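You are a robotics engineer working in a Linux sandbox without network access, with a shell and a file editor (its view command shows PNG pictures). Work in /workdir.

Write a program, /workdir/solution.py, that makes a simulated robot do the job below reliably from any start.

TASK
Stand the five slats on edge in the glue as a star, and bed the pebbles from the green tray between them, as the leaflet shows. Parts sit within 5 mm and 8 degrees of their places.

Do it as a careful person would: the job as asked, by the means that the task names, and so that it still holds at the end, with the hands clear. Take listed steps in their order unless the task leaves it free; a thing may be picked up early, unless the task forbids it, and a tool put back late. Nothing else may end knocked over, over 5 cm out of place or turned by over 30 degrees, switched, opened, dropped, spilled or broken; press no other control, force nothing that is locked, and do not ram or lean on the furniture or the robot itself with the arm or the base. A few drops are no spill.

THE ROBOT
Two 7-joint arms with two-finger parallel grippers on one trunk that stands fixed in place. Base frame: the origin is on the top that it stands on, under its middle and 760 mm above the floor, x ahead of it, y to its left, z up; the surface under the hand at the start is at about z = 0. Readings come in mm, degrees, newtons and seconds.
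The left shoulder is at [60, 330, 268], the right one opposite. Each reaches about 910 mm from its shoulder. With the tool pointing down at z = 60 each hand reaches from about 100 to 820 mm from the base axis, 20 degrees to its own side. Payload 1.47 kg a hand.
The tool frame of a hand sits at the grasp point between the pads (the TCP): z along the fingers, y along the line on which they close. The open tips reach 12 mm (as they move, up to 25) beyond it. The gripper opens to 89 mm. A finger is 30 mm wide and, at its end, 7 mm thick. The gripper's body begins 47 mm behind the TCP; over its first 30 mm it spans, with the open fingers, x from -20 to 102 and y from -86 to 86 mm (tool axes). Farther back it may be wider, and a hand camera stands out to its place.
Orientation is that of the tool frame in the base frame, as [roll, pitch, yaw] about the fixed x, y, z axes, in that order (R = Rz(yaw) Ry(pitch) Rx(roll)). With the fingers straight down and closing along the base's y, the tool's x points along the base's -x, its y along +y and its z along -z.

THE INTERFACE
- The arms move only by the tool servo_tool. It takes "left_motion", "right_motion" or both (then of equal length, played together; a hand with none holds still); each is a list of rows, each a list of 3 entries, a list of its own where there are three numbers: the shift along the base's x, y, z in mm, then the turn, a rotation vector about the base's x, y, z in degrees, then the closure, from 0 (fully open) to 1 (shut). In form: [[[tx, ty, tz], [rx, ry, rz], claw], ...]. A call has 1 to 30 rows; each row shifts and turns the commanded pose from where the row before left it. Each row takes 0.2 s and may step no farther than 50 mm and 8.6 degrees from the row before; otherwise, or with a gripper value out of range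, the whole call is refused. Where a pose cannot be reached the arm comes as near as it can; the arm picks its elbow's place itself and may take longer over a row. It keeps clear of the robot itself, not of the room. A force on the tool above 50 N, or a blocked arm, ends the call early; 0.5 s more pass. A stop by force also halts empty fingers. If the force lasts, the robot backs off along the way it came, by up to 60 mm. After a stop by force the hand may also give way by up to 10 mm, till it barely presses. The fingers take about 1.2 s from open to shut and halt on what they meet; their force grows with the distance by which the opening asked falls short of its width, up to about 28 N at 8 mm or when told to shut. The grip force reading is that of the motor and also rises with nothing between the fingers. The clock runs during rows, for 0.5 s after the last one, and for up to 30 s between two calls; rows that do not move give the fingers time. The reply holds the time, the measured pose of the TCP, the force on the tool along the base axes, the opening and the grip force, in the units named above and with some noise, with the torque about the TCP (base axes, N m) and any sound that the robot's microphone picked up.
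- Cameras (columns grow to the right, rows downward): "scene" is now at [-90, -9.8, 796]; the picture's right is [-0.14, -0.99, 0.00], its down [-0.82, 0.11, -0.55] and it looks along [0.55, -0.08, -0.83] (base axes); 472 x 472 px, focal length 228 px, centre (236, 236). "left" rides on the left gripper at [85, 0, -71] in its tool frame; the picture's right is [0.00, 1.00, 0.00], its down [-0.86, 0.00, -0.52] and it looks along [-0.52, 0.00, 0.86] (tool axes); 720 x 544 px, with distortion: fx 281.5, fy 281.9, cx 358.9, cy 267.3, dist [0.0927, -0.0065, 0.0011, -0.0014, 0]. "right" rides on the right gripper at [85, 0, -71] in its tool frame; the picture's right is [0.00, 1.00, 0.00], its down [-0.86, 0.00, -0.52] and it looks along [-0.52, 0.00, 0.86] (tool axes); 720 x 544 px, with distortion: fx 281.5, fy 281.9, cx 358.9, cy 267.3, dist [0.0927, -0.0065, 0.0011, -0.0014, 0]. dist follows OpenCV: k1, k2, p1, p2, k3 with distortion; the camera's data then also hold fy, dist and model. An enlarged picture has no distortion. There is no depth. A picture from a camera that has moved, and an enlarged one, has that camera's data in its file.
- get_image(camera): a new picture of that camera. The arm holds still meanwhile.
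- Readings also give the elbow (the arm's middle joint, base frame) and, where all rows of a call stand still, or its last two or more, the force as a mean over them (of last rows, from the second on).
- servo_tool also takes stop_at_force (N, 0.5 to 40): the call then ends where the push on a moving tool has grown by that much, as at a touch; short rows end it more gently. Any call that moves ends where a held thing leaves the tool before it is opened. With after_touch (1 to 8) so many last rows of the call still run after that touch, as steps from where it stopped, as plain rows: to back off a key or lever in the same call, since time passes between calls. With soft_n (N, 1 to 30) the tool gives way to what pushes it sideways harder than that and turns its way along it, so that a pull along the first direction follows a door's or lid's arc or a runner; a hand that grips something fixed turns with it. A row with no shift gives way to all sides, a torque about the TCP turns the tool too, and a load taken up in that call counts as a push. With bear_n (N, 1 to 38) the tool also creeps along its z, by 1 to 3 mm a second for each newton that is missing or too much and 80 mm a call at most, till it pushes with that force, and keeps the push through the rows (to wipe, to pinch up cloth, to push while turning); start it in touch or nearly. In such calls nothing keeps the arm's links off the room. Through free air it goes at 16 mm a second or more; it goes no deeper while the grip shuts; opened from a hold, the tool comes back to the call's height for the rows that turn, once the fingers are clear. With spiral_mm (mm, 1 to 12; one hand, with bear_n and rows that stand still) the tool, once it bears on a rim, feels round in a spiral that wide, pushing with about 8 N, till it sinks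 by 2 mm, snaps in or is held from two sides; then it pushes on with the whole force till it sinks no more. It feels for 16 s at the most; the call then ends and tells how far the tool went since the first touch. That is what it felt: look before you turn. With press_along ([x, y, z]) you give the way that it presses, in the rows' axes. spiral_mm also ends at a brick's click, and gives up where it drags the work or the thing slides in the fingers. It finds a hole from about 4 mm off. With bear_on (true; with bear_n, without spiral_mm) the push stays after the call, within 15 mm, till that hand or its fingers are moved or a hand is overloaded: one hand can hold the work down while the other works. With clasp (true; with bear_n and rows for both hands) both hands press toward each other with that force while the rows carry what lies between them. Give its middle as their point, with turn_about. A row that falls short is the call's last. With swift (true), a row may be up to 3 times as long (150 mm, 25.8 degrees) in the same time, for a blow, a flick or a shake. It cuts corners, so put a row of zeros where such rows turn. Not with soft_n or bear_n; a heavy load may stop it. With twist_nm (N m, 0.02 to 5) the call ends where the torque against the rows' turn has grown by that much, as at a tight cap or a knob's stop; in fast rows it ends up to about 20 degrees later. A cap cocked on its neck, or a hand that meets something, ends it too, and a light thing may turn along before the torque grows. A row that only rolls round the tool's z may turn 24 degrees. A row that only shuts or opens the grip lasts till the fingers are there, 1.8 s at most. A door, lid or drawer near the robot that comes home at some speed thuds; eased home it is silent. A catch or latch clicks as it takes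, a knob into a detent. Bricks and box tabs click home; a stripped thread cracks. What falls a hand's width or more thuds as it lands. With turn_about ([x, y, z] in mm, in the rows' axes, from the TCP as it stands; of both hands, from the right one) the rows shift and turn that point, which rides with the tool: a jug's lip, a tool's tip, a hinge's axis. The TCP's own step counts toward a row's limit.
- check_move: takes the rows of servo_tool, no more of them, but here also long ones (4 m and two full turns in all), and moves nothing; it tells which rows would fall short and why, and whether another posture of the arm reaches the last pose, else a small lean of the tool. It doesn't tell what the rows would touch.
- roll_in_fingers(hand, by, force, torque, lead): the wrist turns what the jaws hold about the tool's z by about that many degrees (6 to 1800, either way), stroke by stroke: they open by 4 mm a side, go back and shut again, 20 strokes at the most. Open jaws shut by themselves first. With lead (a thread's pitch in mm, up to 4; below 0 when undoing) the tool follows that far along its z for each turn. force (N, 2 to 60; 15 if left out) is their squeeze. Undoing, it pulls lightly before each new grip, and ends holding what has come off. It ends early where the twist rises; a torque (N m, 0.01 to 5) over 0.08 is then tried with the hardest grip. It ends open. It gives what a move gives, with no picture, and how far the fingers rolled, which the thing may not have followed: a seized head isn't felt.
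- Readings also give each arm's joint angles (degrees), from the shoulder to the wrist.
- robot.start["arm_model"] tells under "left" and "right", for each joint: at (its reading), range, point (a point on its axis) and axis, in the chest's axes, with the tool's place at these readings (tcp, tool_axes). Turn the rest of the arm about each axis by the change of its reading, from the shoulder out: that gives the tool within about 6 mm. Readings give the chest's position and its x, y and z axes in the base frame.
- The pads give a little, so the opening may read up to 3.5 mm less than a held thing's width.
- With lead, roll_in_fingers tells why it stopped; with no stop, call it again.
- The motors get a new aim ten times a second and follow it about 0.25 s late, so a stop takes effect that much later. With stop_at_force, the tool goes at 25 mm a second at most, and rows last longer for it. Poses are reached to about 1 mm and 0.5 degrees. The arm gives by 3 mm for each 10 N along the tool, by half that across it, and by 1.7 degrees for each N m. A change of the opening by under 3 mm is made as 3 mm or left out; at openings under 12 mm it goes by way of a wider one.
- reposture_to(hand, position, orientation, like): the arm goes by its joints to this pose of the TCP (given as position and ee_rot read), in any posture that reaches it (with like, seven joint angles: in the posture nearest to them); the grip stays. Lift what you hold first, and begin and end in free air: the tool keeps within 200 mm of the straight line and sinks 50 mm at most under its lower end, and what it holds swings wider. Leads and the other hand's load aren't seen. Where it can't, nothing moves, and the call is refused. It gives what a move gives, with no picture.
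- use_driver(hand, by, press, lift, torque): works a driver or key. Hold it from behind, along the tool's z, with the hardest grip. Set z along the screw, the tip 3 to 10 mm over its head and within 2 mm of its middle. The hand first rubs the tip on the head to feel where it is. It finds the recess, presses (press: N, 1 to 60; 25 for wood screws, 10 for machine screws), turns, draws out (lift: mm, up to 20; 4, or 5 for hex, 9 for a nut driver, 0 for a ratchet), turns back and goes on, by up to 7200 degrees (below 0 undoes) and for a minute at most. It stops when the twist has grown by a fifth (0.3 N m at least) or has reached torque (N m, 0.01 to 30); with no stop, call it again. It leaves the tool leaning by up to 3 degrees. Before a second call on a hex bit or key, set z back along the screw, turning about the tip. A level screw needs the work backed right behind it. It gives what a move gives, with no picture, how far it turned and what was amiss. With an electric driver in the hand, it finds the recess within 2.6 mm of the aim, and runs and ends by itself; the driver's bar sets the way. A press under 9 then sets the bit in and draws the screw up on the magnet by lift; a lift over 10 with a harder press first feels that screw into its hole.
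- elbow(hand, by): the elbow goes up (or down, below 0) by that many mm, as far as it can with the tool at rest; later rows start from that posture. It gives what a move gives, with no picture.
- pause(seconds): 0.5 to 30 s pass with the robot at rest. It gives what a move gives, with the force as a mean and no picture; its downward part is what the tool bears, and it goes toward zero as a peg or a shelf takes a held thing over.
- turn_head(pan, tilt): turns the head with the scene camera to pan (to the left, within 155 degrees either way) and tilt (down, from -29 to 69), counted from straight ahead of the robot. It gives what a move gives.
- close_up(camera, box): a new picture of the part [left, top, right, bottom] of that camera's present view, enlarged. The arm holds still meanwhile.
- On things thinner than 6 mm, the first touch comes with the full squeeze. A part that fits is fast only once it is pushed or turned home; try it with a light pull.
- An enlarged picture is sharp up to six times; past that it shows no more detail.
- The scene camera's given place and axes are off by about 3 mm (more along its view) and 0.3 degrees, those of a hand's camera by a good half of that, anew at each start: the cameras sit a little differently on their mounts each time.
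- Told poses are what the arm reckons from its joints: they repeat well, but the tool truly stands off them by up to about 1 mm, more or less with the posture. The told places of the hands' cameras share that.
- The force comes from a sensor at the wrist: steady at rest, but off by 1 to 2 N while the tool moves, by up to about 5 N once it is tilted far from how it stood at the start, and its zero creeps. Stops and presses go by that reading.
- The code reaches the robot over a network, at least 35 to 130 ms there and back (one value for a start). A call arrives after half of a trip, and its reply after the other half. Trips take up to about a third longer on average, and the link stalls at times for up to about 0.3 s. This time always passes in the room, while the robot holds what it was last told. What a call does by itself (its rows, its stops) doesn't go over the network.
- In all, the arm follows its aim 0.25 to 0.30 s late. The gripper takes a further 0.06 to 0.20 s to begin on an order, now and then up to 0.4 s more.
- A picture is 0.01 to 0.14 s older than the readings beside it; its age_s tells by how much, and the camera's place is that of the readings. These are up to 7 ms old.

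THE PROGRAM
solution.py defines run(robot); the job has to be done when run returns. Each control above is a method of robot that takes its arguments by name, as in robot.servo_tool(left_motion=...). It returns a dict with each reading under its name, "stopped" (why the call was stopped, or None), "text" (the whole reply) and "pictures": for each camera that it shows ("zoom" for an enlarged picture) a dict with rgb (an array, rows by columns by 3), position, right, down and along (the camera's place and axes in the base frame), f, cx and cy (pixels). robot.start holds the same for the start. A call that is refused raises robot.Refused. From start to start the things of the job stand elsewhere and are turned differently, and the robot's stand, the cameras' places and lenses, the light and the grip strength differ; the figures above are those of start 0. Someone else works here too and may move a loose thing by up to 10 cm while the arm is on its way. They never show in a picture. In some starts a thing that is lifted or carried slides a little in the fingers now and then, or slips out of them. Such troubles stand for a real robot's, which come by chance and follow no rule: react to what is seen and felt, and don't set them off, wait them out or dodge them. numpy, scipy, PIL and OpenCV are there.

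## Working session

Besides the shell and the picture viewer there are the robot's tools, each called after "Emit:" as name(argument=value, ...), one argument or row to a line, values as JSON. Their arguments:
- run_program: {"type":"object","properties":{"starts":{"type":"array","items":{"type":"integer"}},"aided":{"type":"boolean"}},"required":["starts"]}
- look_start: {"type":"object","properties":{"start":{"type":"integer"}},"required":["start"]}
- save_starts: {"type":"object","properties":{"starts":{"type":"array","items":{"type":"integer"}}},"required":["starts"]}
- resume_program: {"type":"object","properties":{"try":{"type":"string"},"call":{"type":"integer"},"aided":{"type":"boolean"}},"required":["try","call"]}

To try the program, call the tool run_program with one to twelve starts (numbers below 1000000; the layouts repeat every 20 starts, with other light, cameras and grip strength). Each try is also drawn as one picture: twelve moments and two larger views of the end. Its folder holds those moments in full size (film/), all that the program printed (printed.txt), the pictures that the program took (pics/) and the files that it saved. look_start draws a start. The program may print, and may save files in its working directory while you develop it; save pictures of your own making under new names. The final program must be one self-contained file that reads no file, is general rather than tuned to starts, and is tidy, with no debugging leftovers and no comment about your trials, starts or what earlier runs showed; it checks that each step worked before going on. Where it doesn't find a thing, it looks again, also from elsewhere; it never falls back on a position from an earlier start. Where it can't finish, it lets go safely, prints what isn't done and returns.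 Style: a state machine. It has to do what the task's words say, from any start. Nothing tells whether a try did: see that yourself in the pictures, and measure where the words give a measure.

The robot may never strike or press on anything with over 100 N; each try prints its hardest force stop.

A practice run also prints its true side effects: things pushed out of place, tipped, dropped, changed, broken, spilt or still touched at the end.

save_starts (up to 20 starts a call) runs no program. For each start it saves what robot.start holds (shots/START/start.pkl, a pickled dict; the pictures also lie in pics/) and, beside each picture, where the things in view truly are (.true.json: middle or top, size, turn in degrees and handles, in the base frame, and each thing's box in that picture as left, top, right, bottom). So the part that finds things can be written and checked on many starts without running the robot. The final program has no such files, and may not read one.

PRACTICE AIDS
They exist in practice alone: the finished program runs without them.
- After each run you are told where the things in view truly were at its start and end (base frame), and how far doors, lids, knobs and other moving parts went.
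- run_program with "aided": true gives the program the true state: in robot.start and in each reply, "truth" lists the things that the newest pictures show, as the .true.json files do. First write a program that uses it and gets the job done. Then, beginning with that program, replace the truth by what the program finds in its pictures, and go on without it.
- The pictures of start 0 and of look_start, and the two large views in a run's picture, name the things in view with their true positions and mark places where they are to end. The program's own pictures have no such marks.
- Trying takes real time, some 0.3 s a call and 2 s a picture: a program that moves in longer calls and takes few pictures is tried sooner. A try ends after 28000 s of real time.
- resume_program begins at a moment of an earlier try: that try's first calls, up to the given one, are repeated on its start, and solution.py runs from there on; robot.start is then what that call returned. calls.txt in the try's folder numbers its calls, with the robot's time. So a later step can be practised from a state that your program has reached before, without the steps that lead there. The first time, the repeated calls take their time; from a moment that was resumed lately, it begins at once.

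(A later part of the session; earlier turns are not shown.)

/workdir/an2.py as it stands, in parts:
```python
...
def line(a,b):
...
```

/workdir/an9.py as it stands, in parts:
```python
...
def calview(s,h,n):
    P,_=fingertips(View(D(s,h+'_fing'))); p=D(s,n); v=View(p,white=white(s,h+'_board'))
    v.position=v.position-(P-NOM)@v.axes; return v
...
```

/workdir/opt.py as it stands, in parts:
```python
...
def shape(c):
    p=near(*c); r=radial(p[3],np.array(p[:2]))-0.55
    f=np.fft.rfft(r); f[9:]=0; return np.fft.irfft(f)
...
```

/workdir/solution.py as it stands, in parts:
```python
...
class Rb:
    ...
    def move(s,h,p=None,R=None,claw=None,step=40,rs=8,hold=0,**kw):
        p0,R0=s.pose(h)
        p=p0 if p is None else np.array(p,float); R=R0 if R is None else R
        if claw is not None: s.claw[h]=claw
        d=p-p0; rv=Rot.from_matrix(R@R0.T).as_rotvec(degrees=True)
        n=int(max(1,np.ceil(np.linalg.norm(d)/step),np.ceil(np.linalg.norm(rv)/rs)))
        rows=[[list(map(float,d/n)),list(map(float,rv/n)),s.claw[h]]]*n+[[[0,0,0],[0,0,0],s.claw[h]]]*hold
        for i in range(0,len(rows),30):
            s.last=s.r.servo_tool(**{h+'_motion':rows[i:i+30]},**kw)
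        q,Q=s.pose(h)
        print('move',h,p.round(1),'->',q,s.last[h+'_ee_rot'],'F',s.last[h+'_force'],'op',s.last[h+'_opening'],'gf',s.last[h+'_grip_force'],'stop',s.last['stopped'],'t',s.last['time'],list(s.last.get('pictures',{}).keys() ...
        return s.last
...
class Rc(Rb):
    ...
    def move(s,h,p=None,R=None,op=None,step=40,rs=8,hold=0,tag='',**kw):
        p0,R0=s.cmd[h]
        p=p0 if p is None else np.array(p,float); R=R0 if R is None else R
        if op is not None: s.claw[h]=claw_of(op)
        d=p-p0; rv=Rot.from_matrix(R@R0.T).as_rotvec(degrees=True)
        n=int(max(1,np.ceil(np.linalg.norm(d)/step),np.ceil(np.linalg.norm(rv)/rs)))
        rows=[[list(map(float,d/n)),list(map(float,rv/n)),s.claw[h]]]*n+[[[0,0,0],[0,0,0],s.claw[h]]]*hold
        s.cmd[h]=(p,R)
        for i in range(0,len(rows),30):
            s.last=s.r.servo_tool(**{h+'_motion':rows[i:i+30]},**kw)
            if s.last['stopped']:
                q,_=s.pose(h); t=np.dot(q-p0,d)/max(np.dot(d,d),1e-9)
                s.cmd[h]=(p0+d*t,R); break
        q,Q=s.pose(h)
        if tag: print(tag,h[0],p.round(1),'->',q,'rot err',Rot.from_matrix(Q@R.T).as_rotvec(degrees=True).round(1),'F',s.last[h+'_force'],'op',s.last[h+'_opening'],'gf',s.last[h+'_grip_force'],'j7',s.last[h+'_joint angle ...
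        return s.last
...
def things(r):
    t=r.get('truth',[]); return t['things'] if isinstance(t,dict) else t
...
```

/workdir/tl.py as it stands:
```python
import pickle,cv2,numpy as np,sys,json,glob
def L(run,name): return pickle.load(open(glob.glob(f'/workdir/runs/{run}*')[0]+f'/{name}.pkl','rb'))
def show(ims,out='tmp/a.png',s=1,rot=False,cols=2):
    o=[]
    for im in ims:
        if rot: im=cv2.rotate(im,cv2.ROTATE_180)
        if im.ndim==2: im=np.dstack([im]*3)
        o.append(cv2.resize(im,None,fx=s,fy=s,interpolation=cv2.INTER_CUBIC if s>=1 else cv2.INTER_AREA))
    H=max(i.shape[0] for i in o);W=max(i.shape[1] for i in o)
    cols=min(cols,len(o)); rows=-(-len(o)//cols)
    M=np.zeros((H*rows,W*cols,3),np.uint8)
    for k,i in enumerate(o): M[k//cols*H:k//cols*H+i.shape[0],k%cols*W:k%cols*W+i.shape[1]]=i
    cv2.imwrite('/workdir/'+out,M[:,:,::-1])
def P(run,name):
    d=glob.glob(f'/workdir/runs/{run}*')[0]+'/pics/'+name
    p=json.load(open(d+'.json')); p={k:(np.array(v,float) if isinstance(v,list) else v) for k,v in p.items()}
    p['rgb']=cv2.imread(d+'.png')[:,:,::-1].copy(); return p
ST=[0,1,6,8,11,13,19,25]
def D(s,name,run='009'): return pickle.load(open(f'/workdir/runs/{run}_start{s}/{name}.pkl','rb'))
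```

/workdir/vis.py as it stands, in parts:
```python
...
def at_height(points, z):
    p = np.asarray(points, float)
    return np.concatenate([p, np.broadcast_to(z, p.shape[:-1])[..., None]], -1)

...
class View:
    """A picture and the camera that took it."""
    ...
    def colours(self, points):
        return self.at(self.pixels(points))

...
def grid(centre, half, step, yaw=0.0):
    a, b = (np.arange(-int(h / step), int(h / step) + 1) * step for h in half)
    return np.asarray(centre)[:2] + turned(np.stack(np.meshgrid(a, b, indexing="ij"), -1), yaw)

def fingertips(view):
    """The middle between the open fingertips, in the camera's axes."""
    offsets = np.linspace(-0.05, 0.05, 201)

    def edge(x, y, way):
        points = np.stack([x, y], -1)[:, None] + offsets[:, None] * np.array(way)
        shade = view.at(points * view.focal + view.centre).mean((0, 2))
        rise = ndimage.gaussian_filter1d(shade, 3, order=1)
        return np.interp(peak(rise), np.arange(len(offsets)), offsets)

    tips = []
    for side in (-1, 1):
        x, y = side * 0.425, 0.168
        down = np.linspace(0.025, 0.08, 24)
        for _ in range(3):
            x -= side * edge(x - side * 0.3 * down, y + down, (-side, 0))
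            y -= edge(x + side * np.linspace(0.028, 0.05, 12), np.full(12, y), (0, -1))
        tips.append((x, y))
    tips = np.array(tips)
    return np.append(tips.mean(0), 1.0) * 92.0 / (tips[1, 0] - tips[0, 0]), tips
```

View /workdir/tmp/a.png

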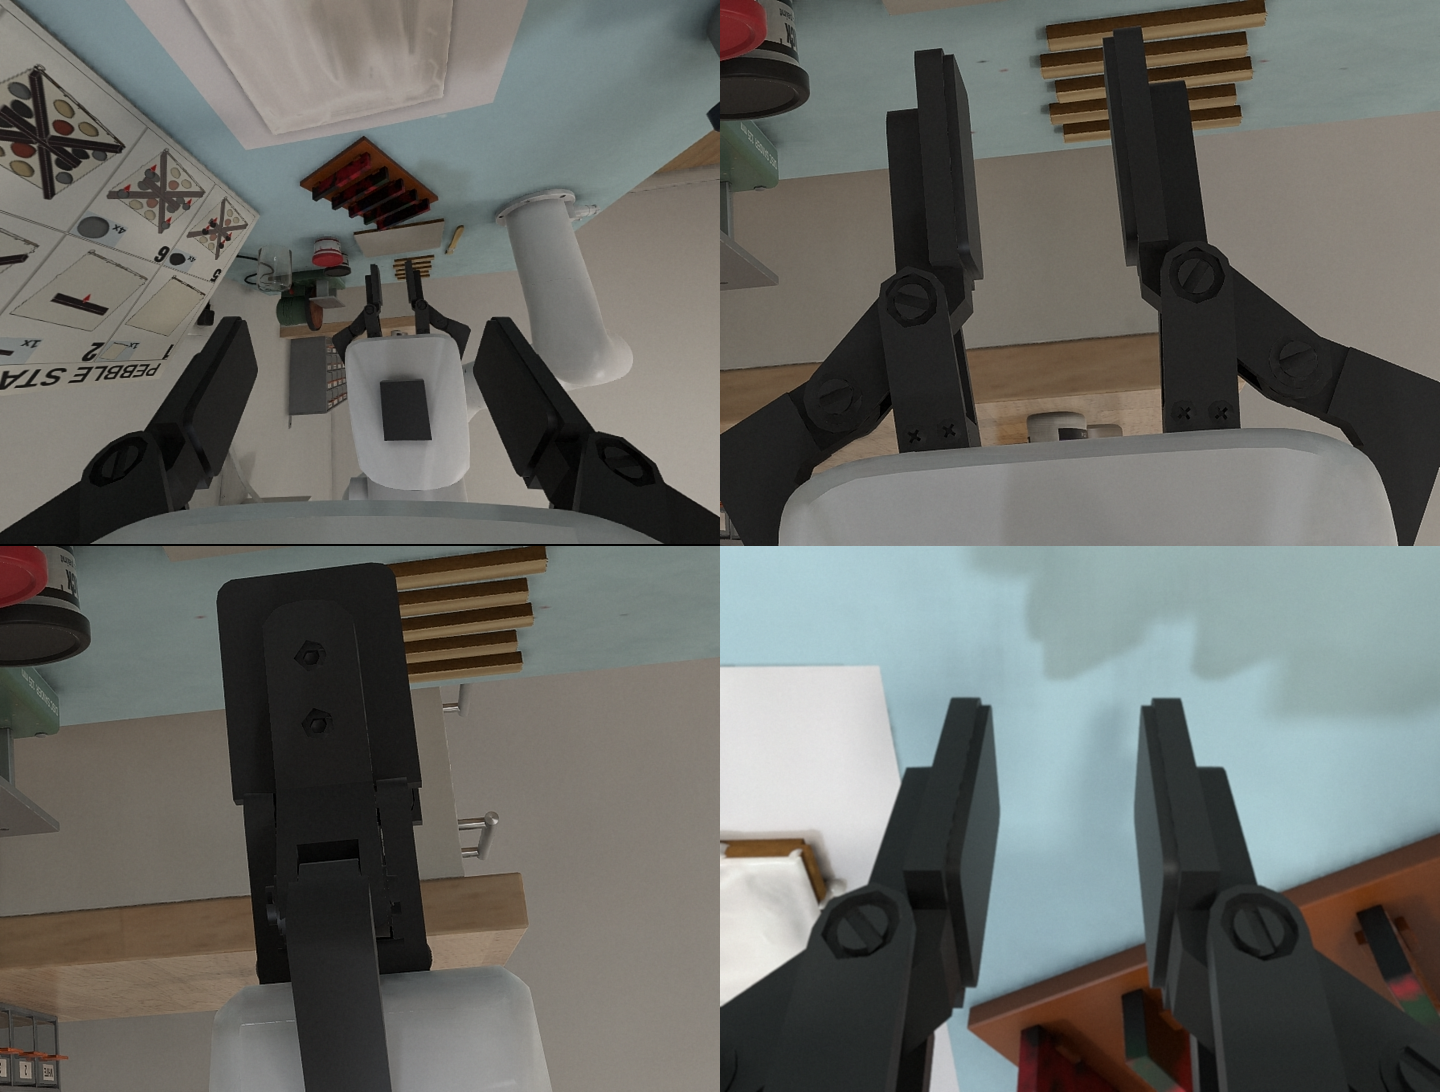

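```bash
cd /workdir; sed -n 80,90p runs/005_start2/solution.py; sed -n 56,64p runs/005_start2/printed.txt | cut -c1-200; python - <<'E'
from tl import *; from lib0 import *
import re
p=L('005_start2','side'); z=L('005_start2','sidez'); print(p['position'])
E
```

```text
        b.last=robot.pause(seconds=0.5); print('   rest',b.last['left_position'],b.last['left_force'],b.last['left_wrist_torque'],b.last['left_opening'])
        b.move('left',[200,100,60],DOWN)
    b.move('left',[300,100,200],DOWN,claw=.7)
    b.move('left',[330,60,200],Rz(-90)@DOWN)
    R=Rz(90)@Ry(-45)@DOWN
    b.move('right',campose([330,-200,260],R),R)
    p=b.img('right','side')
    b.zoom('right',boxof(p,[[270,60,260],[390,60,165]]),'sidez')
    b.move('left',[330,60,200],Rz(0)@DOWN)
    b.zoom('right',boxof(p,[[270,60,260],[390,60,165]]),'sidez2')
move left [200. 100.   5.] -> [200.2  99.8  24.8] [-179.6, -0.3, -179.8] F [-0.5, 0.1, 0.8] op 0.0 gf 22.3 stop stopped in row 1 (left hand): the force on the tool changed by as much as was asked; the
   rest [200.3, 99.6, 24.8] [-0.2, 0.1, 0.2] [0.03, -0.02, -0.01] 0.0
move left [200. 100.  60.] -> [200.2 101.1  59.5] [-179.9, 0.4, 179.8] F [-0.2, -0.2, -0.5] op 0.0 gf 22.2 stop None t 80.8 []
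move left [300. 100. 200.] -> [300.3  99.8 200.7] [179.7, -0.2, -179.8] F [-0.1, 0.0, 0.3] op 26.9 gf 0.1 stop None t 82.4 []
move left [330.  60. 200.] -> [330.3  59.9 199.9] [-179.8, -0.2, 89.8] F [0.0, 0.0, -0.1] op 26.9 gf 0.0 stop None t 86.3 []
move right [330.  -89.7 269.9] -> [ 337.9 -112.7  267.9] [175.2, 40.5, -103.1] F [0.4, 0.1, -0.3] op 88.7 gf 0.0 stop None t 89.4 []
sidez 5.51 times; it has an f, cx and cy of its own
move left [330.  60. 200.] -> [330.3  60.3 199.5] [179.7, 0.0, -179.6] F [-0.1, 0.0, -0.1] op 26.9 gf 0.0 stop None t 92.8 []
sidez2 5.51 times; it has an f, cx and cy of its own
[ 320.1 -221.5  266.3]
```

```bash
cd /workdir; python - <<'E'
from tl import *; from vis import *
v=View(L('005_start2','sidez')); v0=View(L('005_start2','side'))
ims=[]
for vv,yy,c,h,st in ((v,48,(330,218),(62,48),.16),(v0,-25,(330,262),(75,58),.2),(View(L('005_start2','sidez2')),35,(330,218),(62,48),.16)):
    g=grid(c,h,st); P=np.stack([g[...,0],np.full(g.shape[:2],yy),g[...,1]],-1)
    im=np.ascontiguousarray(np.clip(vv.colours(P)*1.6,0,255).astype(np.uint8).transpose(1,0,2)[::-1])
    for x in range(-70,71,10):
        u=int((x+h[0])/st); cv2.line(im,(u,0),(u,2000),(255,255,0) if x else (255,0,0),1); cv2.putText(im,str(x),(u,12),0,.4,(255,0,0),1)
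    for z in range(0,150,10):
        w=int((c[1]+h[1]-(174.5+z))/st); cv2.line(im,(0,w),(2000,w),(0,255,255),1); cv2.putText(im,str(z),(0,w),0,.4,(255,0,0),1)
    ims.append(im)
show(ims,cols=2)
E
```

```text
(no output)
```

View /workdir/tmp/a.png

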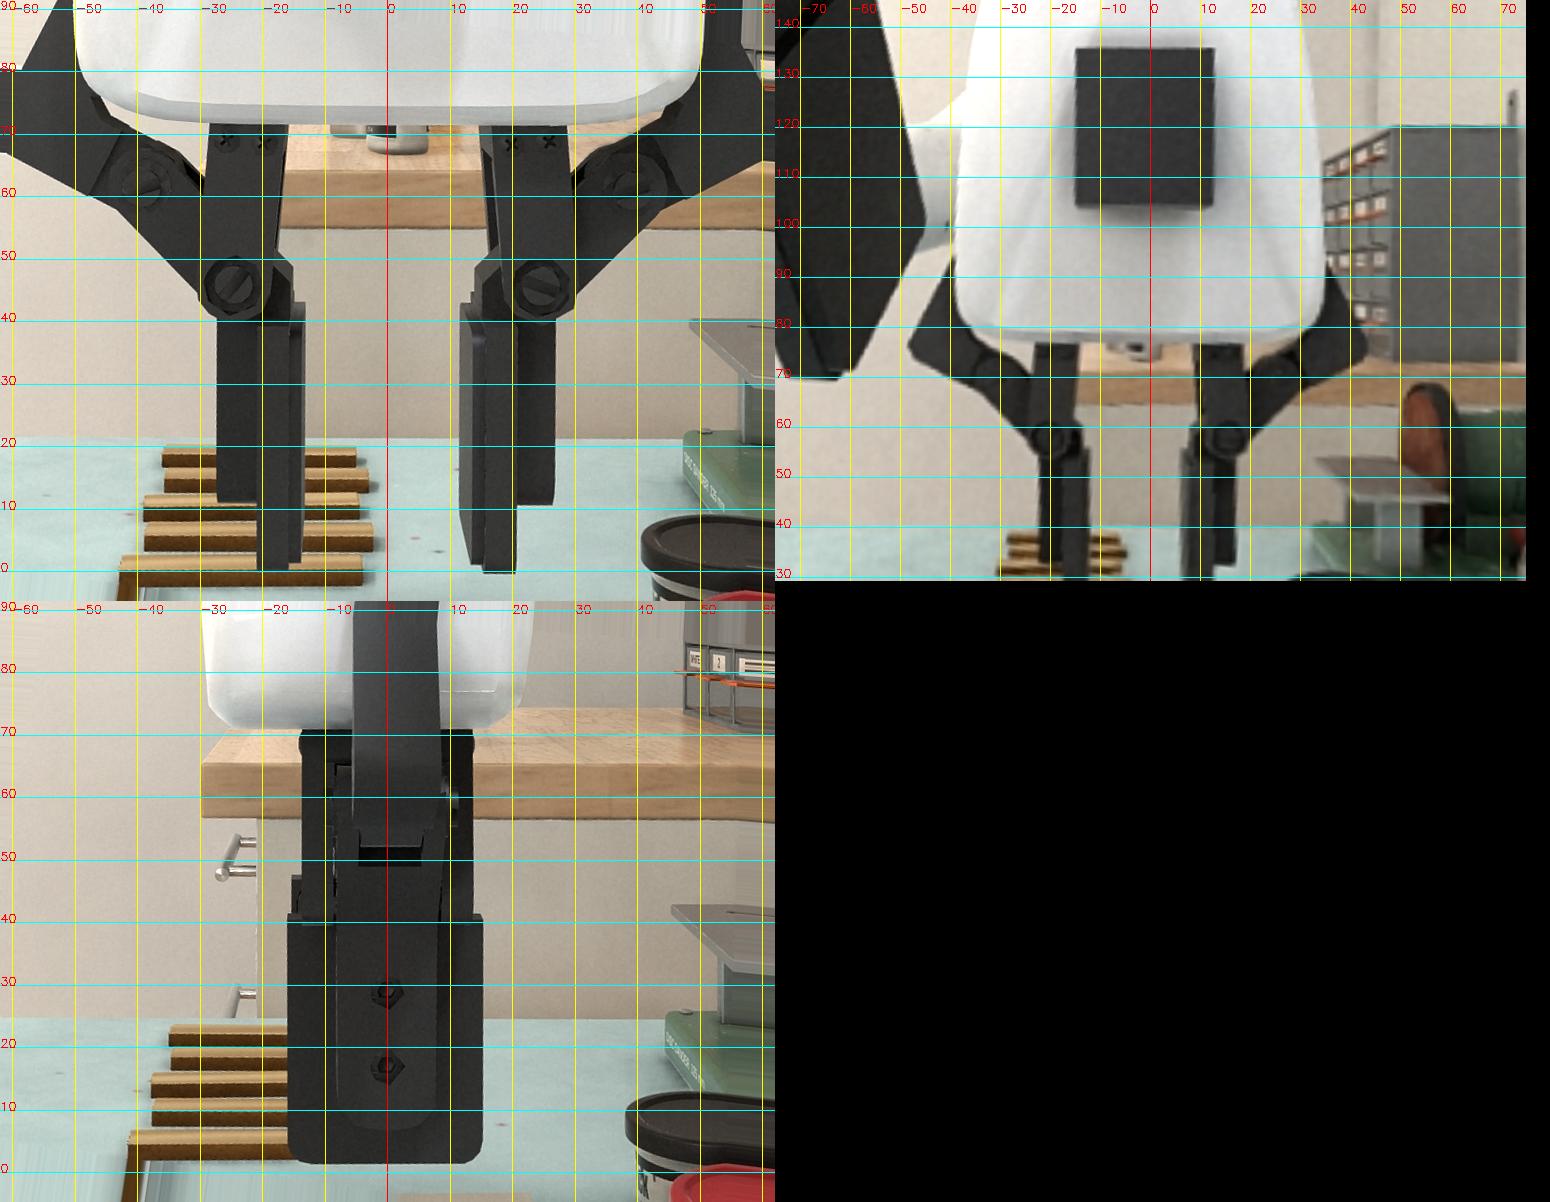

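```bash
cd /workdir; cat > an11.py <<'E'
from an9 import *
def slatness(c):
    r,g,b=np.moveaxis(c,-1,0); m=c.mean(-1)
    brown=np.minimum((r-g)*.6,g-b)/(m+.04)
    return np.clip((.16-brown)/.14,0,1)*np.clip((.45-np.minimum(g,b+.1))/.15,0,1)
ims=[]
for s in ST:
    v=calview(s,'l','l_rack'); T=[t for t in D(s,'l_rack')['truth'] if 'slat' in t['name']]; c=np.mean([t['centre'] for t in T],0)
    o=ndimage.gaussian_filter(v.colours(at_height(grid(c,(85,125),.6,T[0]['yaw']%180-90),29)),(1,1,0))[::-1,::-1]
    ims+=[np.clip(o*400,0,255).astype(np.uint8),(slatness(o)*255).astype(np.uint8)]
show(ims,cols=4)
E
python an11.py
```

```text
(no output)
```

View /workdir/tmp/a.png

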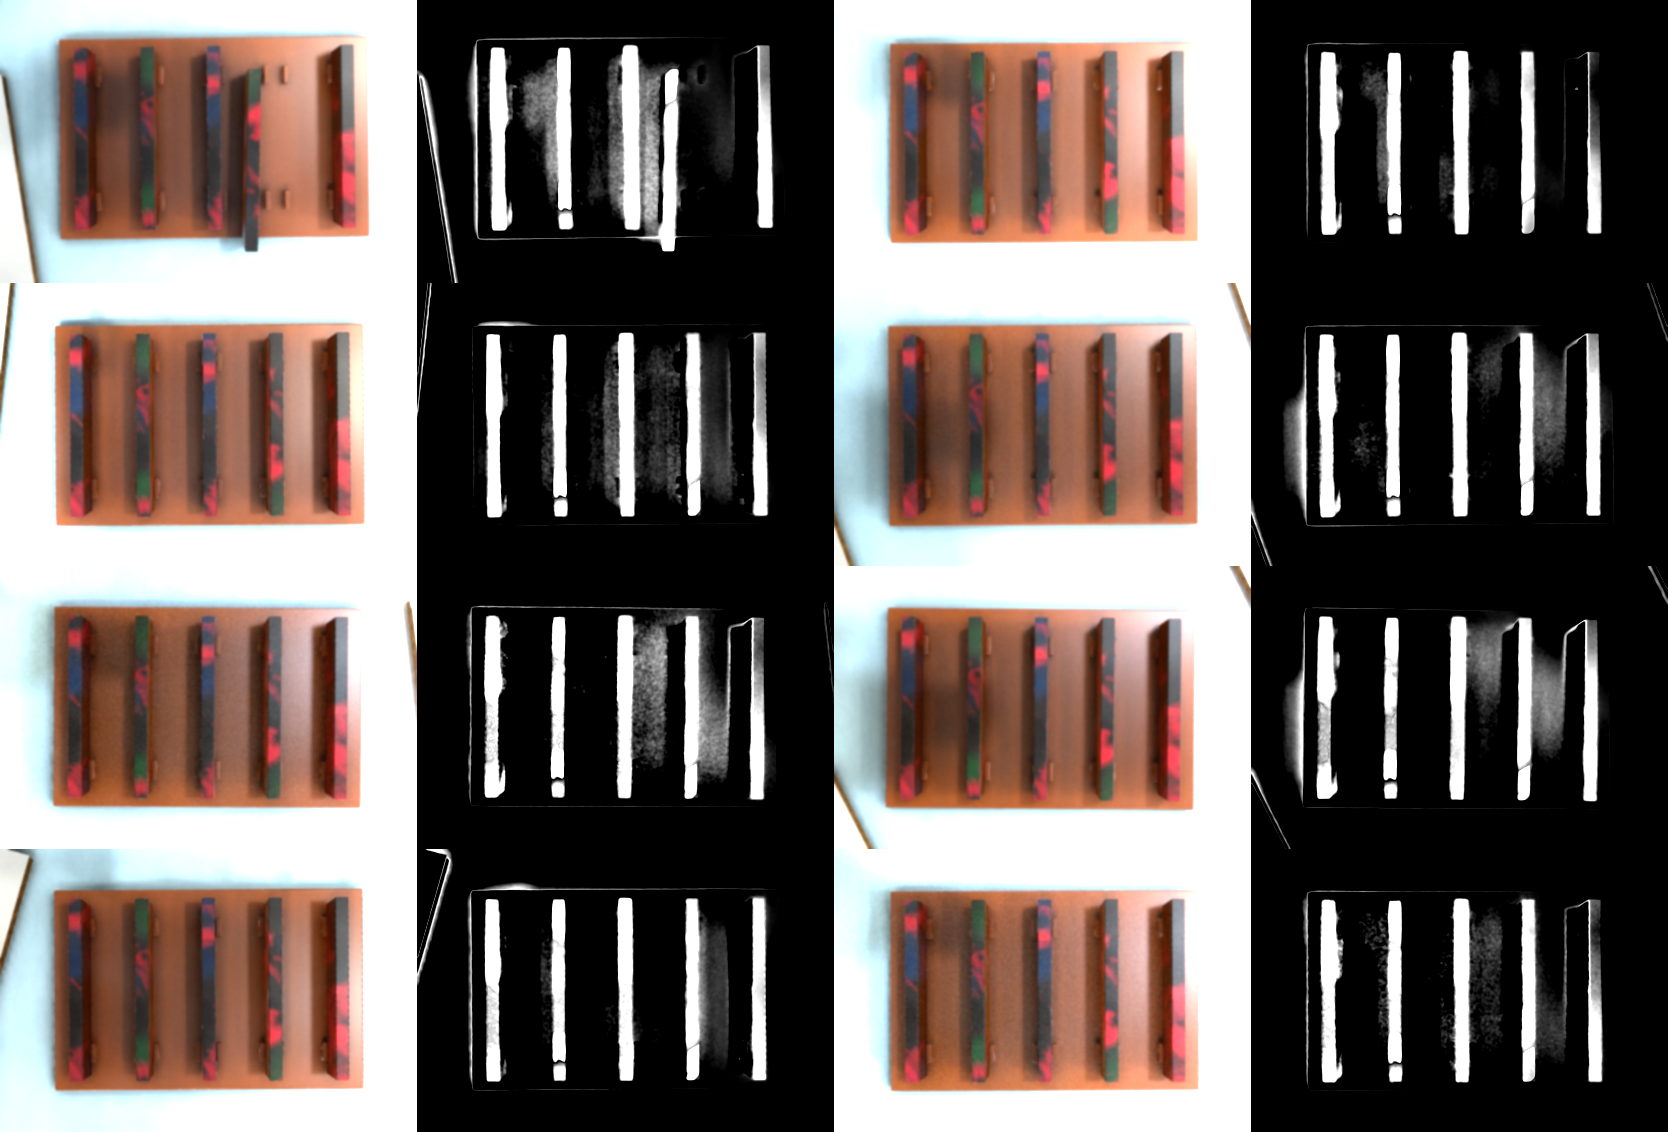

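```bash
cd /workdir; cat > core.py <<'E'
"""Pebble star: stands five slats on edge in the glue and beds fourteen pebbles between them.

The left hand sets the slats, the right hand the pebbles, in the leaflet's order. Lengths are in
mm and angles in degrees. A plane pose is (x, y, yaw); a hand's pose is (x, y, z, yaw, tilt).
"""
from dataclasses import dataclass, replace
from enum import Enum, auto

import cv2
import numpy as np
from scipy import ndimage
from scipy.spatial.transform import Rotation

# ---------------------------------------------------------------- the things

GLUE_Z, RACK_Z, TRAY_Z, TABLE_Z = 8.3, 8.0, 4.0, 0.0
BOARD_EDGES = (95.0, 74.5, 96.7, 75.2)  # the glue's edges from the board's middle: +x, +y, -x, -y
SLAT_LENGTH, SLAT_THICKNESS, SLAT_HEIGHT = 110.0, 8.0, 21.3
TRAY_HALF, TRAY_WALL = np.array([89.0, 131.0]), 5.0

ANGLES = np.arange(0.0, 360.0, 2.0)
PEBBLE_HEIGHT = {"red": 18.0, "tan": 17.0, "black": 16.0, "grey": 15.0}
PEBBLE_COLOUR = {"red": (0.45, 0.25, 0.21), "tan": (0.70, 0.66, 0.53),
                 "black": (0.19, 0.19, 0.19), "grey": (0.41, 0.44, 0.46)}
PEBBLE_SHAPE = {  # the outline from above: harmonics of its radius
    "red": (12.96, 0, .95 + .48j, -.67j, .06 + .16j, .15 - .22j, .03 + .05j, .05 - .02j),
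    "tan": (13.05, 0, 1.25 + .26j, -.42 + .04j, .03 - .06j, -.01 - .04j, .06 + .10j, -.02 + .03j),
    "black": (11.52, 0, 1.35 - .03j, -.36 + .37j, .20 + .09j, -.03 + .01j, -.01 - .04j, -.03 + .02j),
    "grey": (11.03, 0, .29 - .27j, .24 - .01j, .02 - .02j, -.08 - .01j, -.08 - .03j, -.03 + .05j)}

QUARTERS = ((1, 1), (-1, 1), (1, -1), (-1, -1))
LEAFLET = (  # its steps in order: the kind of part and its poses on the board
    ("slat", [(0.0, 0.0, 90.0)]),
    ("slat", [(50.1 * a, 37.6 * b, 38.0 * a * b) for a, b in QUARTERS]),
    ("red", [(42.6, 0.0, 0.0), (-42.6, 0.0, 0.0)]),
    ("tan", [(75.2 * a, 19.8 * b, -90 - 20.0 * a * b) for a, b in QUARTERS]),
    ("black", [(20.3 * a, 42.6 * b, -90 - 14.5 * a * b) for a, b in QUARTERS]),
    ("grey", [(45.5 * a, 60.8 * b, -90 - 54.5 * a * b) for a, b in QUARTERS]))
SLAT_EASE = np.array([1.7, 0.5])  # the diagonals keep this much farther from the middle
GOOD, ALLOWED = (3.6, 5.0), (4.7, 7.5)  # how far a part may be off its place, and turned

# ---------------------------------------------------------------- the robot

DOWN = np.diag([-1.0, 1.0, -1.0])
MOUNT = np.array([85.0, 0.0, -70.7])  # a hand's camera in the tool frame
MOUNT_AXES = np.array([[0, 1, 0], [-0.8563, 0, -0.5165], [-0.5165, 0, 0.8563]])
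TIPS_IN_CAMERA = np.array([0.0, 18.46, 109.3])
FULL_OPENING, TIP_REACH = 88.9, 25.3
PAD_HALF, PLATE_HALF, PLATE_THICKNESS, BAR_HALF, BAR_THICKNESS = 15.0, 15.5, 7.0, 9.0, 13.3
HAND_CORNERS = np.array([(x, y * s) for x, y in ((-102, 45), (20, 45), (9, 70), (-9, 70)) for s in (1, -1)], float)
BACK_LIMIT = 585.0  # the leaflet and the heater stand behind this x
CARRY_Z = 76.0
LOOK_YAW = 180.0


# ---------------------------------------------------------------- geometry

def heading(deg):
    a = np.radians(deg)
    return np.stack([np.cos(a), np.sin(a)], -1)


def turned(points, deg):
    p = np.asarray(points, float)
    c, s = np.cos(np.radians(deg)), np.sin(np.radians(deg))
    return np.stack([c * p[..., 0] - s * p[..., 1], s * p[..., 0] + c * p[..., 1]], -1)


def wrap(deg, period=360.0):
    return (deg + period / 2) % period - period / 2


def to_world(frame, points):
    return frame[..., :2] + turned(points, frame[..., 2])


def to_frame(frame, points):
    return turned(np.asarray(points) - frame[:2], -frame[2])


def compose(frame, pose):
    return np.append(to_world(frame, pose[:2]), frame[2] + pose[2])


def relative(frame, pose):
    return np.append(to_frame(frame, pose[:2]), pose[2] - frame[2])


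def apart(a, b):
    return float(np.hypot(a[0] - b[0], a[1] - b[1]))


def at_height(points, z):
    p = np.asarray(points, float)
    return np.concatenate([p, np.broadcast_to(z, p.shape[:-1])[..., None]], -1)


def grid(centre, half, step, yaw=0.0):
    a, b = (np.arange(-int(h / step), int(h / step) + 1) * step for h in half)
    return np.asarray(centre)[:2] + turned(np.stack(np.meshgrid(a, b, indexing="ij"), -1), yaw)


def box_distance(points, half):
    """Distance to a rectangle round the origin, below zero inside it."""
    d = np.abs(points) - half
    return np.linalg.norm(np.maximum(d, 0), axis=-1) + np.minimum(d.max(-1), 0)


def peak(values):
    """Where the values are highest along the last axis, between samples."""
    i = np.clip(np.argmax(values, -1), 1, values.shape[-1] - 2)[..., None]
    a, b, c = (np.take_along_axis(values, i + k, -1)[..., 0] for k in (-1, 0, 1))
    return i[..., 0] + np.clip((a - c) / np.minimum(2 * (a - 2 * b + c), -1e-9), -1, 1)


def radii_of(harmonics, angles=ANGLES):
    return np.real(np.exp(1j * np.radians(angles)[..., None] * np.arange(len(harmonics))) @ np.array(harmonics))


@dataclass(eq=False)
class Part:
    kind: str
    pose: np.ndarray
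    floor: float  # the height of what it rests on
    radii: np.ndarray = None  # a pebble's outline at ANGLES, in its own frame
    upright: bool = True  # a slat on edge, a pebble with its top side up
    exact: bool = False  # its turn has been measured

    @property
    def half(self):
        return np.array([SLAT_LENGTH, SLAT_THICKNESS if self.upright else SLAT_HEIGHT]) / 2

    @property
    def height(self):
        return PEBBLE_HEIGHT.get(self.kind, SLAT_HEIGHT if self.upright else SLAT_THICKNESS)

    def distance(self, points):
        p = to_frame(self.pose, points)
        if self.kind == "slat":
            return box_distance(p, self.half)
        angle = np.degrees(np.arctan2(p[..., 1], p[..., 0]))
        return np.linalg.norm(p, axis=-1) - self.radii[np.rint(angle / 2).astype(int) % len(ANGLES)]

    def error(self, pose):
        """How far it is from this pose, and how far turned."""
        return apart(self.pose, pose), abs(wrap(self.pose[2] - pose[2], 180 if self.kind == "slat" else 360))


@dataclass(eq=False)
class Place:
    step: int
    kind: str
    pose: np.ndarray  # on the board
    part: Part = None  # what lies there now
    tries: int = 0

    def done(self, board, limits):
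        return (self.part is not None and self.part.upright
                and np.all(np.array(self.part.error(compose(board, self.pose))) <= limits))


# ---------------------------------------------------------------- seeing

class View:
    """A picture, in units of the glue's white, and the camera that took it."""

    def __init__(self, picture, position, white):
        self.image = picture["rgb"].astype(np.float32) / np.float32(white)
        self.position = np.array(position, float)
        self.axes = np.array([picture[k] for k in ("right", "down", "along")], float)
        self.focal = np.array([picture["f"], picture.get("fy", picture["f"])], float)
        self.centre = np.array([picture["cx"], picture["cy"]], float)
        self.dist = picture.get("dist")

    def slopes(self, points):
        q = (np.asarray(points, float) - self.position) @ self.axes.T
        return q[..., :2] / np.maximum(q[..., 2:], 1.0)

    def pixels(self, points):
        x, y = np.moveaxis(self.slopes(points), -1, 0)
        if self.dist is not None:
            k1, k2, p1, p2, k3 = self.dist
            r = np.minimum(x * x + y * y, 4.0)
            g = 1 + k1 * r + k2 * r ** 2 + k3 * r ** 3
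            x, y = (x * g + 2 * p1 * x * y + p2 * (r + 2 * x * x),
                    y * g + p1 * (r + 2 * y * y) + 2 * p2 * x * y)
        return np.stack([x, y], -1) * self.focal + self.centre

    def at(self, pixels):
        uv = pixels.reshape(-1, pixels.shape[-2], 2).astype(np.float32)
        found = cv2.remap(self.image, uv, None, cv2.INTER_LINEAR, borderMode=cv2.BORDER_REPLICATE)
        return found.reshape(pixels.shape[:-1] + (3,))

    def colours(self, points):
        return self.at(self.pixels(points))

    def sees(self, points):
        """Which points lie in the picture, and not where the fingers may hide them."""
        uv, (x, y) = self.pixels(points), np.moveaxis(self.slopes(points), -1, 0)
        inside = ((uv >= 0) & (uv <= np.array(self.image.shape[1::-1]) - 1)).all(-1)
        return inside & (y < np.clip(0.6 * np.abs(x) - 0.25, 0.12, 0.7))


def tints(colours):
    """Brightness and two tints; a shadow changes the first and hardly the others."""
    r, g, b = np.moveaxis(np.asarray(colours, np.float32), -1, 0)
    level = (r + g + b) / 3 + 0.06
    return np.stack([np.log(level), (r - b) / level, (g - (r + b) / 2) / level], -1)


def brightness(colours):
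    return np.log(colours.mean(-1) + 0.06)


def paint(colours):
    """1 on the slats' paint, 0 on the brown rack and on light things."""
    r, g, b = np.moveaxis(colours, -1, 0)
    brown = np.minimum(0.6 * (r - g), g - b) / (colours.mean(-1) + 0.04)
    return np.clip((0.14 - brown) / 0.12, 0, 1) * np.clip((0.45 - np.minimum(g, b + 0.1)) / 0.15, 0, 1)


def likeness(colours, kind):
    """1 where the colour is that of such a pebble, 0 where it is far from it."""
    spread = (0.45, 0.3, 0.14) if kind == "red" else (0.45, 0.12, 0.09)
    return np.exp(-(((tints(colours) - tints(PEBBLE_COLOUR[kind])) / spread) ** 2).sum(-1) ** 2)


def fingertips(view):
    """The middle between the open fingertips, in the camera's axes."""
    offsets = np.linspace(-0.05, 0.05, 201)

    def edge(x, y, way):
        points = np.stack([x, y], -1)[:, None] + offsets[:, None] * np.array(way)
        shade = view.at(points * view.focal + view.centre).mean((0, 2))
        return np.interp(peak(ndimage.gaussian_filter1d(shade, 3, order=1)), np.arange(len(offsets)), offsets)

    tips = []
    for side in (-1, 1):
        x, y = side * 0.425, 0.168
        down = np.linspace(0.025, 0.08, 24)
        for _ in range(3):
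            x -= side * edge(x - side * 0.3 * down, y + down, (-side, 0))
            y -= edge(x + side * np.linspace(0.028, 0.05, 12), np.full(12, y), (0, -1))
        tips.append((x, y))
    tips = np.array(tips)
    return np.append(tips.mean(0), 1.0) * 92.0 / (tips[1, 0] - tips[0, 0])


def box_edges(reaches, top, bottom, camera, counts):
    """Rows (x, y, normal x, normal y, inner z, outer z) round a box as this camera sees it."""
    rows = []
    for k, reach in enumerate(reaches):
        normal, along = heading(90.0 * k), heading(90.0 * k + 90)
        spread = np.linspace(-1, 1, counts[k % 2]) * (0.9 * reaches[(k + 1) % 4] - 1)
        outer = bottom if camera @ normal > reach else top
        rows += [(*(reach * normal + t * along), *normal, top, outer) for t in spread]
    return np.array(rows)


def board_edges():
    return box_edges(BOARD_EDGES, GLUE_Z, GLUE_Z, np.zeros(2), (30, 36))


def slat_edges(slat, view):
    return box_edges(np.tile(slat.half, 2), slat.floor + slat.height, slat.floor,
                     to_frame(slat.pose, view.position[:2]), (7, 20))


def edge_contrast(view, edges, measure, poses, width):
    """By how much the measure falls outward over each edge point, for each pose."""
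    frames = np.asarray(poses)[..., None, :]
    inner, outer = (measure(view.colours(at_height(to_world(frames, edges[:, :2] + side * width * edges[:, 2:4]), z)))
                    for side, z in ((-1, edges[:, 4]), (1, edges[:, 5])))
    return inner - outer


def fit_edges(view, edges, measure, full, pose, reach, turn):
    """The pose near this one at which the edges fit best, and how well each point does."""
    cube = np.stack(np.meshgrid(*[np.linspace(-1, 1, 7)] * 3, indexing="ij"), -1).reshape(-1, 3)
    span = np.array([reach, reach, turn], float)
    while span[0] > 0.15:
        poses = pose + cube * span
        fits = np.tanh(edge_contrast(view, edges, measure, poses, max(0.55, span[0] / 3)) / full).mean(-1)
        pose = poses[fits >= fits.max() - 0.004].mean(0)
        span /= 2.2
    return pose, np.tanh(edge_contrast(view, edges, measure, pose, 1.2) / full)


def fit_board(view, pose, reach=6.0):
    """The board's pose near this one, or None."""
    edges = board_edges()
    pose, fits = fit_edges(view, edges, brightness, 0.15, pose, reach, reach / 2)
    sides = [fits[edges[:, 2:4] @ heading(90.0 * k) > 0.5].mean() for k in range(4)]
    return pose if min(sides) > 0.12 and np.mean(sides) > 0.35 else None


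def find_board(view, centre, half):
    """The likeliest pose of the board: four edges that are lighter within than without."""
    best, step = (-1.0, None), 2.0
    reach = np.hypot(*half) + 125
    for yaw in np.arange(-60.0, 61.0, 2.5):
        points = grid(centre, (reach, reach), step, yaw)
        shade = brightness(view.colours(at_height(points, GLUE_Z)))
        sides = []
        for axis, (across, along) in enumerate(((95, 75), (75, 95))):
            rise = np.tanh(ndimage.gaussian_filter1d(shade, 0.8, axis, order=1) / 0.03)
            rise = ndimage.uniform_filter1d(rise, int(2 * along / step) - 4, 1 - axis)
            sides += [np.roll(side * rise, side * round(across / step), axis) for side in (1, -1)]
        fit = (np.min(sides, 0) + np.mean(sides, 0)) * (box_distance(points - centre, half) < 0)
        if fit.max() > best[0]:
            best = fit.max(), np.append(points.reshape(-1, 2)[fit.argmax()], yaw)
    return best[1]


def register(view, board, slats):
    """The board's pose as this close view has it, by its edges and its slats, or None."""
    edges = [board_edges()]
    for slat in slats:
        own, pose = slat_edges(slat, view), relative(board, slat.pose)
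        edges.append(np.column_stack([to_world(pose, own[:, :2]), -turned(own[:, 2:4], pose[2]), own[:, 5], own[:, 4]]))
    edges = np.vstack(edges)
    edges = edges[view.sees(at_height(to_world(board, edges[:, :2]), edges[:, 4]))]
    if len(edges) < 20:
        return board
    pose, fits = fit_edges(view, edges, brightness, 0.3, board, 3.0, 0.6)
    return pose if fits.mean() > 0.25 and apart(pose, board) < 4 else None


def fit_slat(view, pose, floors, attitudes=(True, False), reach=6.0):
    """The slat near this pose, on edge or flat and on whichever floor fits best, or None."""
    best = (0.0, None)
    for floor in floors:
        for upright in attitudes:
            slat = Part("slat", pose, floor, upright=upright, exact=True)
            edges = slat_edges(slat, view)
            slat.pose, fits = fit_edges(view, edges, paint, 1.0, pose, reach, reach)
            ends = np.abs(edges[:, 2]) > 0.5
            fit = min(fits[~ends].mean(), 1.5 * fits[ends].mean()) + 0.3 * fits[ends].mean()
            if fit > best[0]:
                best = fit, slat
    return best[1] if best[0] > 0.5 else None


def find_slats(view, centre, half, floors_at):
    """The slats in this region."""
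    step = 2.0
    points = grid(centre, np.add(half, 60), step)
    lifted = at_height(points, GLUE_Z + SLAT_HEIGHT - 4)
    painted = (paint(view.colours(lifted)) * view.sees(lifted)).astype(np.float32)
    cell = grid((0, 0), (60, 60), step)
    yaws = np.arange(0.0, 180.0, 3.0)
    fits = []
    for yaw in yaws:
        u, v = np.moveaxis(turned(cell, -yaw), -1, 0)
        strips = [((np.abs(u) < 52) & (np.abs(v - shift) < 3.5)).astype(np.float32) for shift in (0, -17, 17)]
        middle, left, right = (cv2.filter2D(painted, -1, strip / strip.sum()) for strip in strips)
        fits.append(middle - (left + right) / 2)
    fits = np.array(fits) * (box_distance(points - centre[:2], half) < 0)
    best, turn = fits.max(0), yaws[fits.argmax(0)]
    slats = []
    for _ in range(12):
        i = np.unravel_index(best.argmax(), best.shape)
        if best[i] < 0.4:
            break
        pose = np.append(points[i], turn[i])
        slat = fit_slat(view, pose, floors_at(pose, "slat"))
        if slat is not None and all(other.distance(slat.pose[:2]) > 0 for other in slats):
            slats.append(slat)
        best[(slat or Part("slat", pose, 0.0)).distance(points) < 5] = 0
    return slats


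def find_tray(view, centre, half):
    """The pose of the green tray, or None."""
    points = grid(centre, half, 1.5)
    shades = tints(ndimage.gaussian_filter(view.colours(at_height(points, 12.0)), (1, 1, 0)))
    labels, count = ndimage.label(ndimage.binary_opening(shades[..., 2] > 0.13, iterations=2))
    if not count:
        return None
    patch = points[labels == 1 + np.argmax(np.bincount(labels.ravel())[1:])]
    middle, size, yaw = cv2.minAreaRect(patch.astype(np.float32))
    if size[0] > size[1]:
        size, yaw = size[::-1], yaw + 90
    return np.append(middle, wrap(yaw, 180)) if np.abs(np.array(size) - 2 * TRAY_HALF).max() < 14 else None


def trace_pebble(view, kind, centre, floor):
    """The pebble near this point, with its outline as this view shows it, or None."""
    centre, z, step = np.array(centre[:2], float), floor + PEBBLE_HEIGHT[kind] / 2, 0.1
    radii = np.arange(5.0, 19.0, step)
    waves = np.exp(1j * np.radians(ANGLES)[:, None] * np.arange(8))
    basis = np.hstack([waves.real, -waves.imag[:, 1:]])
    blur = max(0.2, 0.9 * np.linalg.norm(view.position - (*centre, z)) / view.focal[0]) / step
    for _ in range(2):
        colours = view.colours(at_height(centre + heading(ANGLES)[:, None] * radii[:, None], z))
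        change = ndimage.gaussian_filter(tints(colours) * np.float32([1, 2.5, 2.5]), (1.5, blur, 0), (0, 1, 0),
                                         mode=("wrap", "nearest", "nearest"))
        strength = np.linalg.norm(change, axis=-1) * blur
        like = ndimage.gaussian_filter(likeness(colours, kind), (3, 6), mode=("wrap", "nearest"))
        gain = np.tanh(strength / 0.12) * (1 - ndimage.shift(like, (0, -14), order=0, mode="nearest"))
        path = best_ring(gain)
        near = np.abs(np.arange(len(radii)) - path[:, None]) <= 3
        found = radii[0] + step * peak(np.where(near, strength, 0))
        weights = np.ones(len(ANGLES))
        for _ in range(6):
            terms = np.linalg.lstsq(basis * weights[:, None], found * weights, rcond=None)[0]
            misses = found - basis @ terms
            weights = 1 / np.hypot(1, misses / 0.1)
        centre = centre + (terms[1], -terms[8])
    terms[[1, 8]] = 0
    outline = basis @ terms
    sound = (gain[np.arange(len(ANGLES)), path].mean() > 0.25 and np.median(np.abs(misses)) < 0.15
             and abs(outline.mean() - PEBBLE_SHAPE[kind][0]) < 2.0 and np.ptp(outline) < 8)
    return Part(kind, np.append(centre, 0.0), floor, outline) if sound else None


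def best_ring(gain):
    """The smooth closed path through a polar picture that gathers the most gain."""
    count, size = gain.shape
    steps = np.arange(-3, 4)
    sources = np.clip(np.arange(size) + steps[:, None], 0, size - 1)
    total, choices = np.zeros(size), []
    for row in np.arange(-count // 4, count + count // 4) % count:
        options = total[sources] - 0.035 * steps[:, None] ** 2
        choices.append(sources[options.argmax(0), np.arange(size)])
        total = options.max(0) + gain[row]
    path = [total.argmax()]
    for choice in choices[:0:-1]:
        path.append(choice[path[-1]])
    return np.array(path[::-1])[count // 4:count // 4 + count]


def with_turn(pebble):
    """A pebble traced from straight above, with its turn and which side of it is up."""
    yaws = np.arange(0.0, 360.0, 0.5)
    options = []
    for side in (1, -1):
        misses = radii_of(PEBBLE_SHAPE[pebble.kind], side * (ANGLES - yaws[:, None])) - pebble.radii
        spread = misses.std(-1)
        options.append((spread.min() * (1.0 if side > 0 else 1.5), side > 0, yaws[spread.argmin()]))
    miss, upright, yaw = min(options)
    radii = np.interp(ANGLES + yaw, ANGLES, pebble.radii, period=360)
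    return replace(pebble, pose=np.append(pebble.pose[:2], wrap(yaw)), radii=radii, upright=upright, exact=True)


def find_pebbles(view, centre, half, floors_at, slats=()):
    """The pebbles in this region."""
    points = grid(centre, np.add(half, 18), 1.0)
    lifted = at_height(points, 14.0)
    colours = ndimage.gaussian_filter(view.colours(lifted), (1, 1, 0))
    usable = view.sees(lifted) & (box_distance(points - centre[:2], half) < 0)
    for slat in slats:
        usable &= slat.distance(points) > 4
    radius = np.linalg.norm(grid((0, 0), (18, 18), 1.0), axis=-1)
    kinds, fits = list(PEBBLE_SHAPE), []
    for kind in kinds:
        size = PEBBLE_SHAPE[kind][0]
        disc, ring = radius < size - 2, np.abs(radius - size - 4) < 1.5
        fits.append(usable * cv2.filter2D(likeness(colours, kind), -1, disc / disc.sum() - ring / ring.sum()))
    best, which = np.max(fits, 0), np.argmax(fits, 0)
    pebbles = []
    for _ in range(30):
        i = np.unravel_index(best.argmax(), best.shape)
        if best[i] < 0.35:
            break
        kind = kinds[which[i]]
        pebble = trace_pebble(view, kind, points[i], floors_at(points[i], kind)[0])
        if pebble is not None and all(other.distance(pebble.pose[:2]) > 4 for other in pebbles):
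            pebbles.append(pebble)
        best[np.linalg.norm(points - points[i], axis=-1) < 14] = 0
    return pebbles


# ---------------------------------------------------------------- planning

@dataclass
class Grasp:
    pose: np.ndarray  # the tool's plane pose in the part's frame
    width: float
    lift: float  # the fingertips above the part's underside
    gap: float  # each finger's room as it comes down, open
    cost: float


class Surroundings:
    """What the fingers have to keep clear of."""

    def __init__(self, parts, tray):
        self.parts, self.tray = parts, tray

    def room(self, points, z):
        """The distance from points at this height to the nearest thing."""
        room = np.full(points.shape[:-1], 50.0)
        middle = points.reshape(-1, 2).mean(0)
        reach = np.linalg.norm(points - middle, axis=-1).max()
        for part in self.parts:
            if part.floor + part.height > z - 1 and part.distance(middle) < reach + 10:
                room = np.minimum(room, part.distance(points))
        if self.tray is not None and z < 13.5:
            wall = box_distance(to_frame(self.tray, points), TRAY_HALF - 12) - 12 + TRAY_WALL / 2
            room = np.minimum(room, np.abs(wall) - TRAY_WALL / 2)
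        return room

    def finger_room(self, tools, openings, z):
        """The fingers' least distance from anything, for each tool pose, with the tips at z."""
        room = []
        for half, inner, outer, rise in ((PLATE_HALF, 0.0, PLATE_THICKNESS, 0.0),
                                         (BAR_HALF, PLATE_THICKNESS, BAR_THICKNESS, 7.5)):
            x = np.r_[np.linspace(-half, half, 9), -half, half, -half, half]
            y = np.r_[[outer] * 9, [inner] * 2, [(inner + outer) / 2] * 2] + np.asarray(openings)[..., None] / 2
            y = np.concatenate([y, -y], -1)
            points = np.stack([np.broadcast_to(np.tile(x, 2), y.shape), y], -1)
            room.append(self.room(to_world(tools[..., None, :], points), z + rise).min(-1))
        return np.minimum(*room)

    def hand_fits(self, tools):
        """Whether the hand keeps off the tall things at the back and beside the tray's right edge."""
        corners = to_world(tools[..., None, :], HAND_CORNERS)
        fits = corners[..., 0].max(-1) < BACK_LIMIT
        if self.tray is not None:
            beyond = -TRAY_HALF[1] - to_frame(self.tray, corners)[..., 1]
            fits &= (beyond < np.where(np.abs(HAND_CORNERS[:, 1]) > 60, 0, 35)).all(-1)
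        return fits


def pebble_grasps(pebble):
    """Ways to pinch a pebble; with the pads' edges, where there is no room beside it."""
    outline = heading(ANGLES) * pebble.radii[:, None]
    tangent = np.roll(outline, -2, 0) - np.roll(outline, 2, 0)
    grasps = []
    for angle in np.arange(0.0, 360.0, 5.0):
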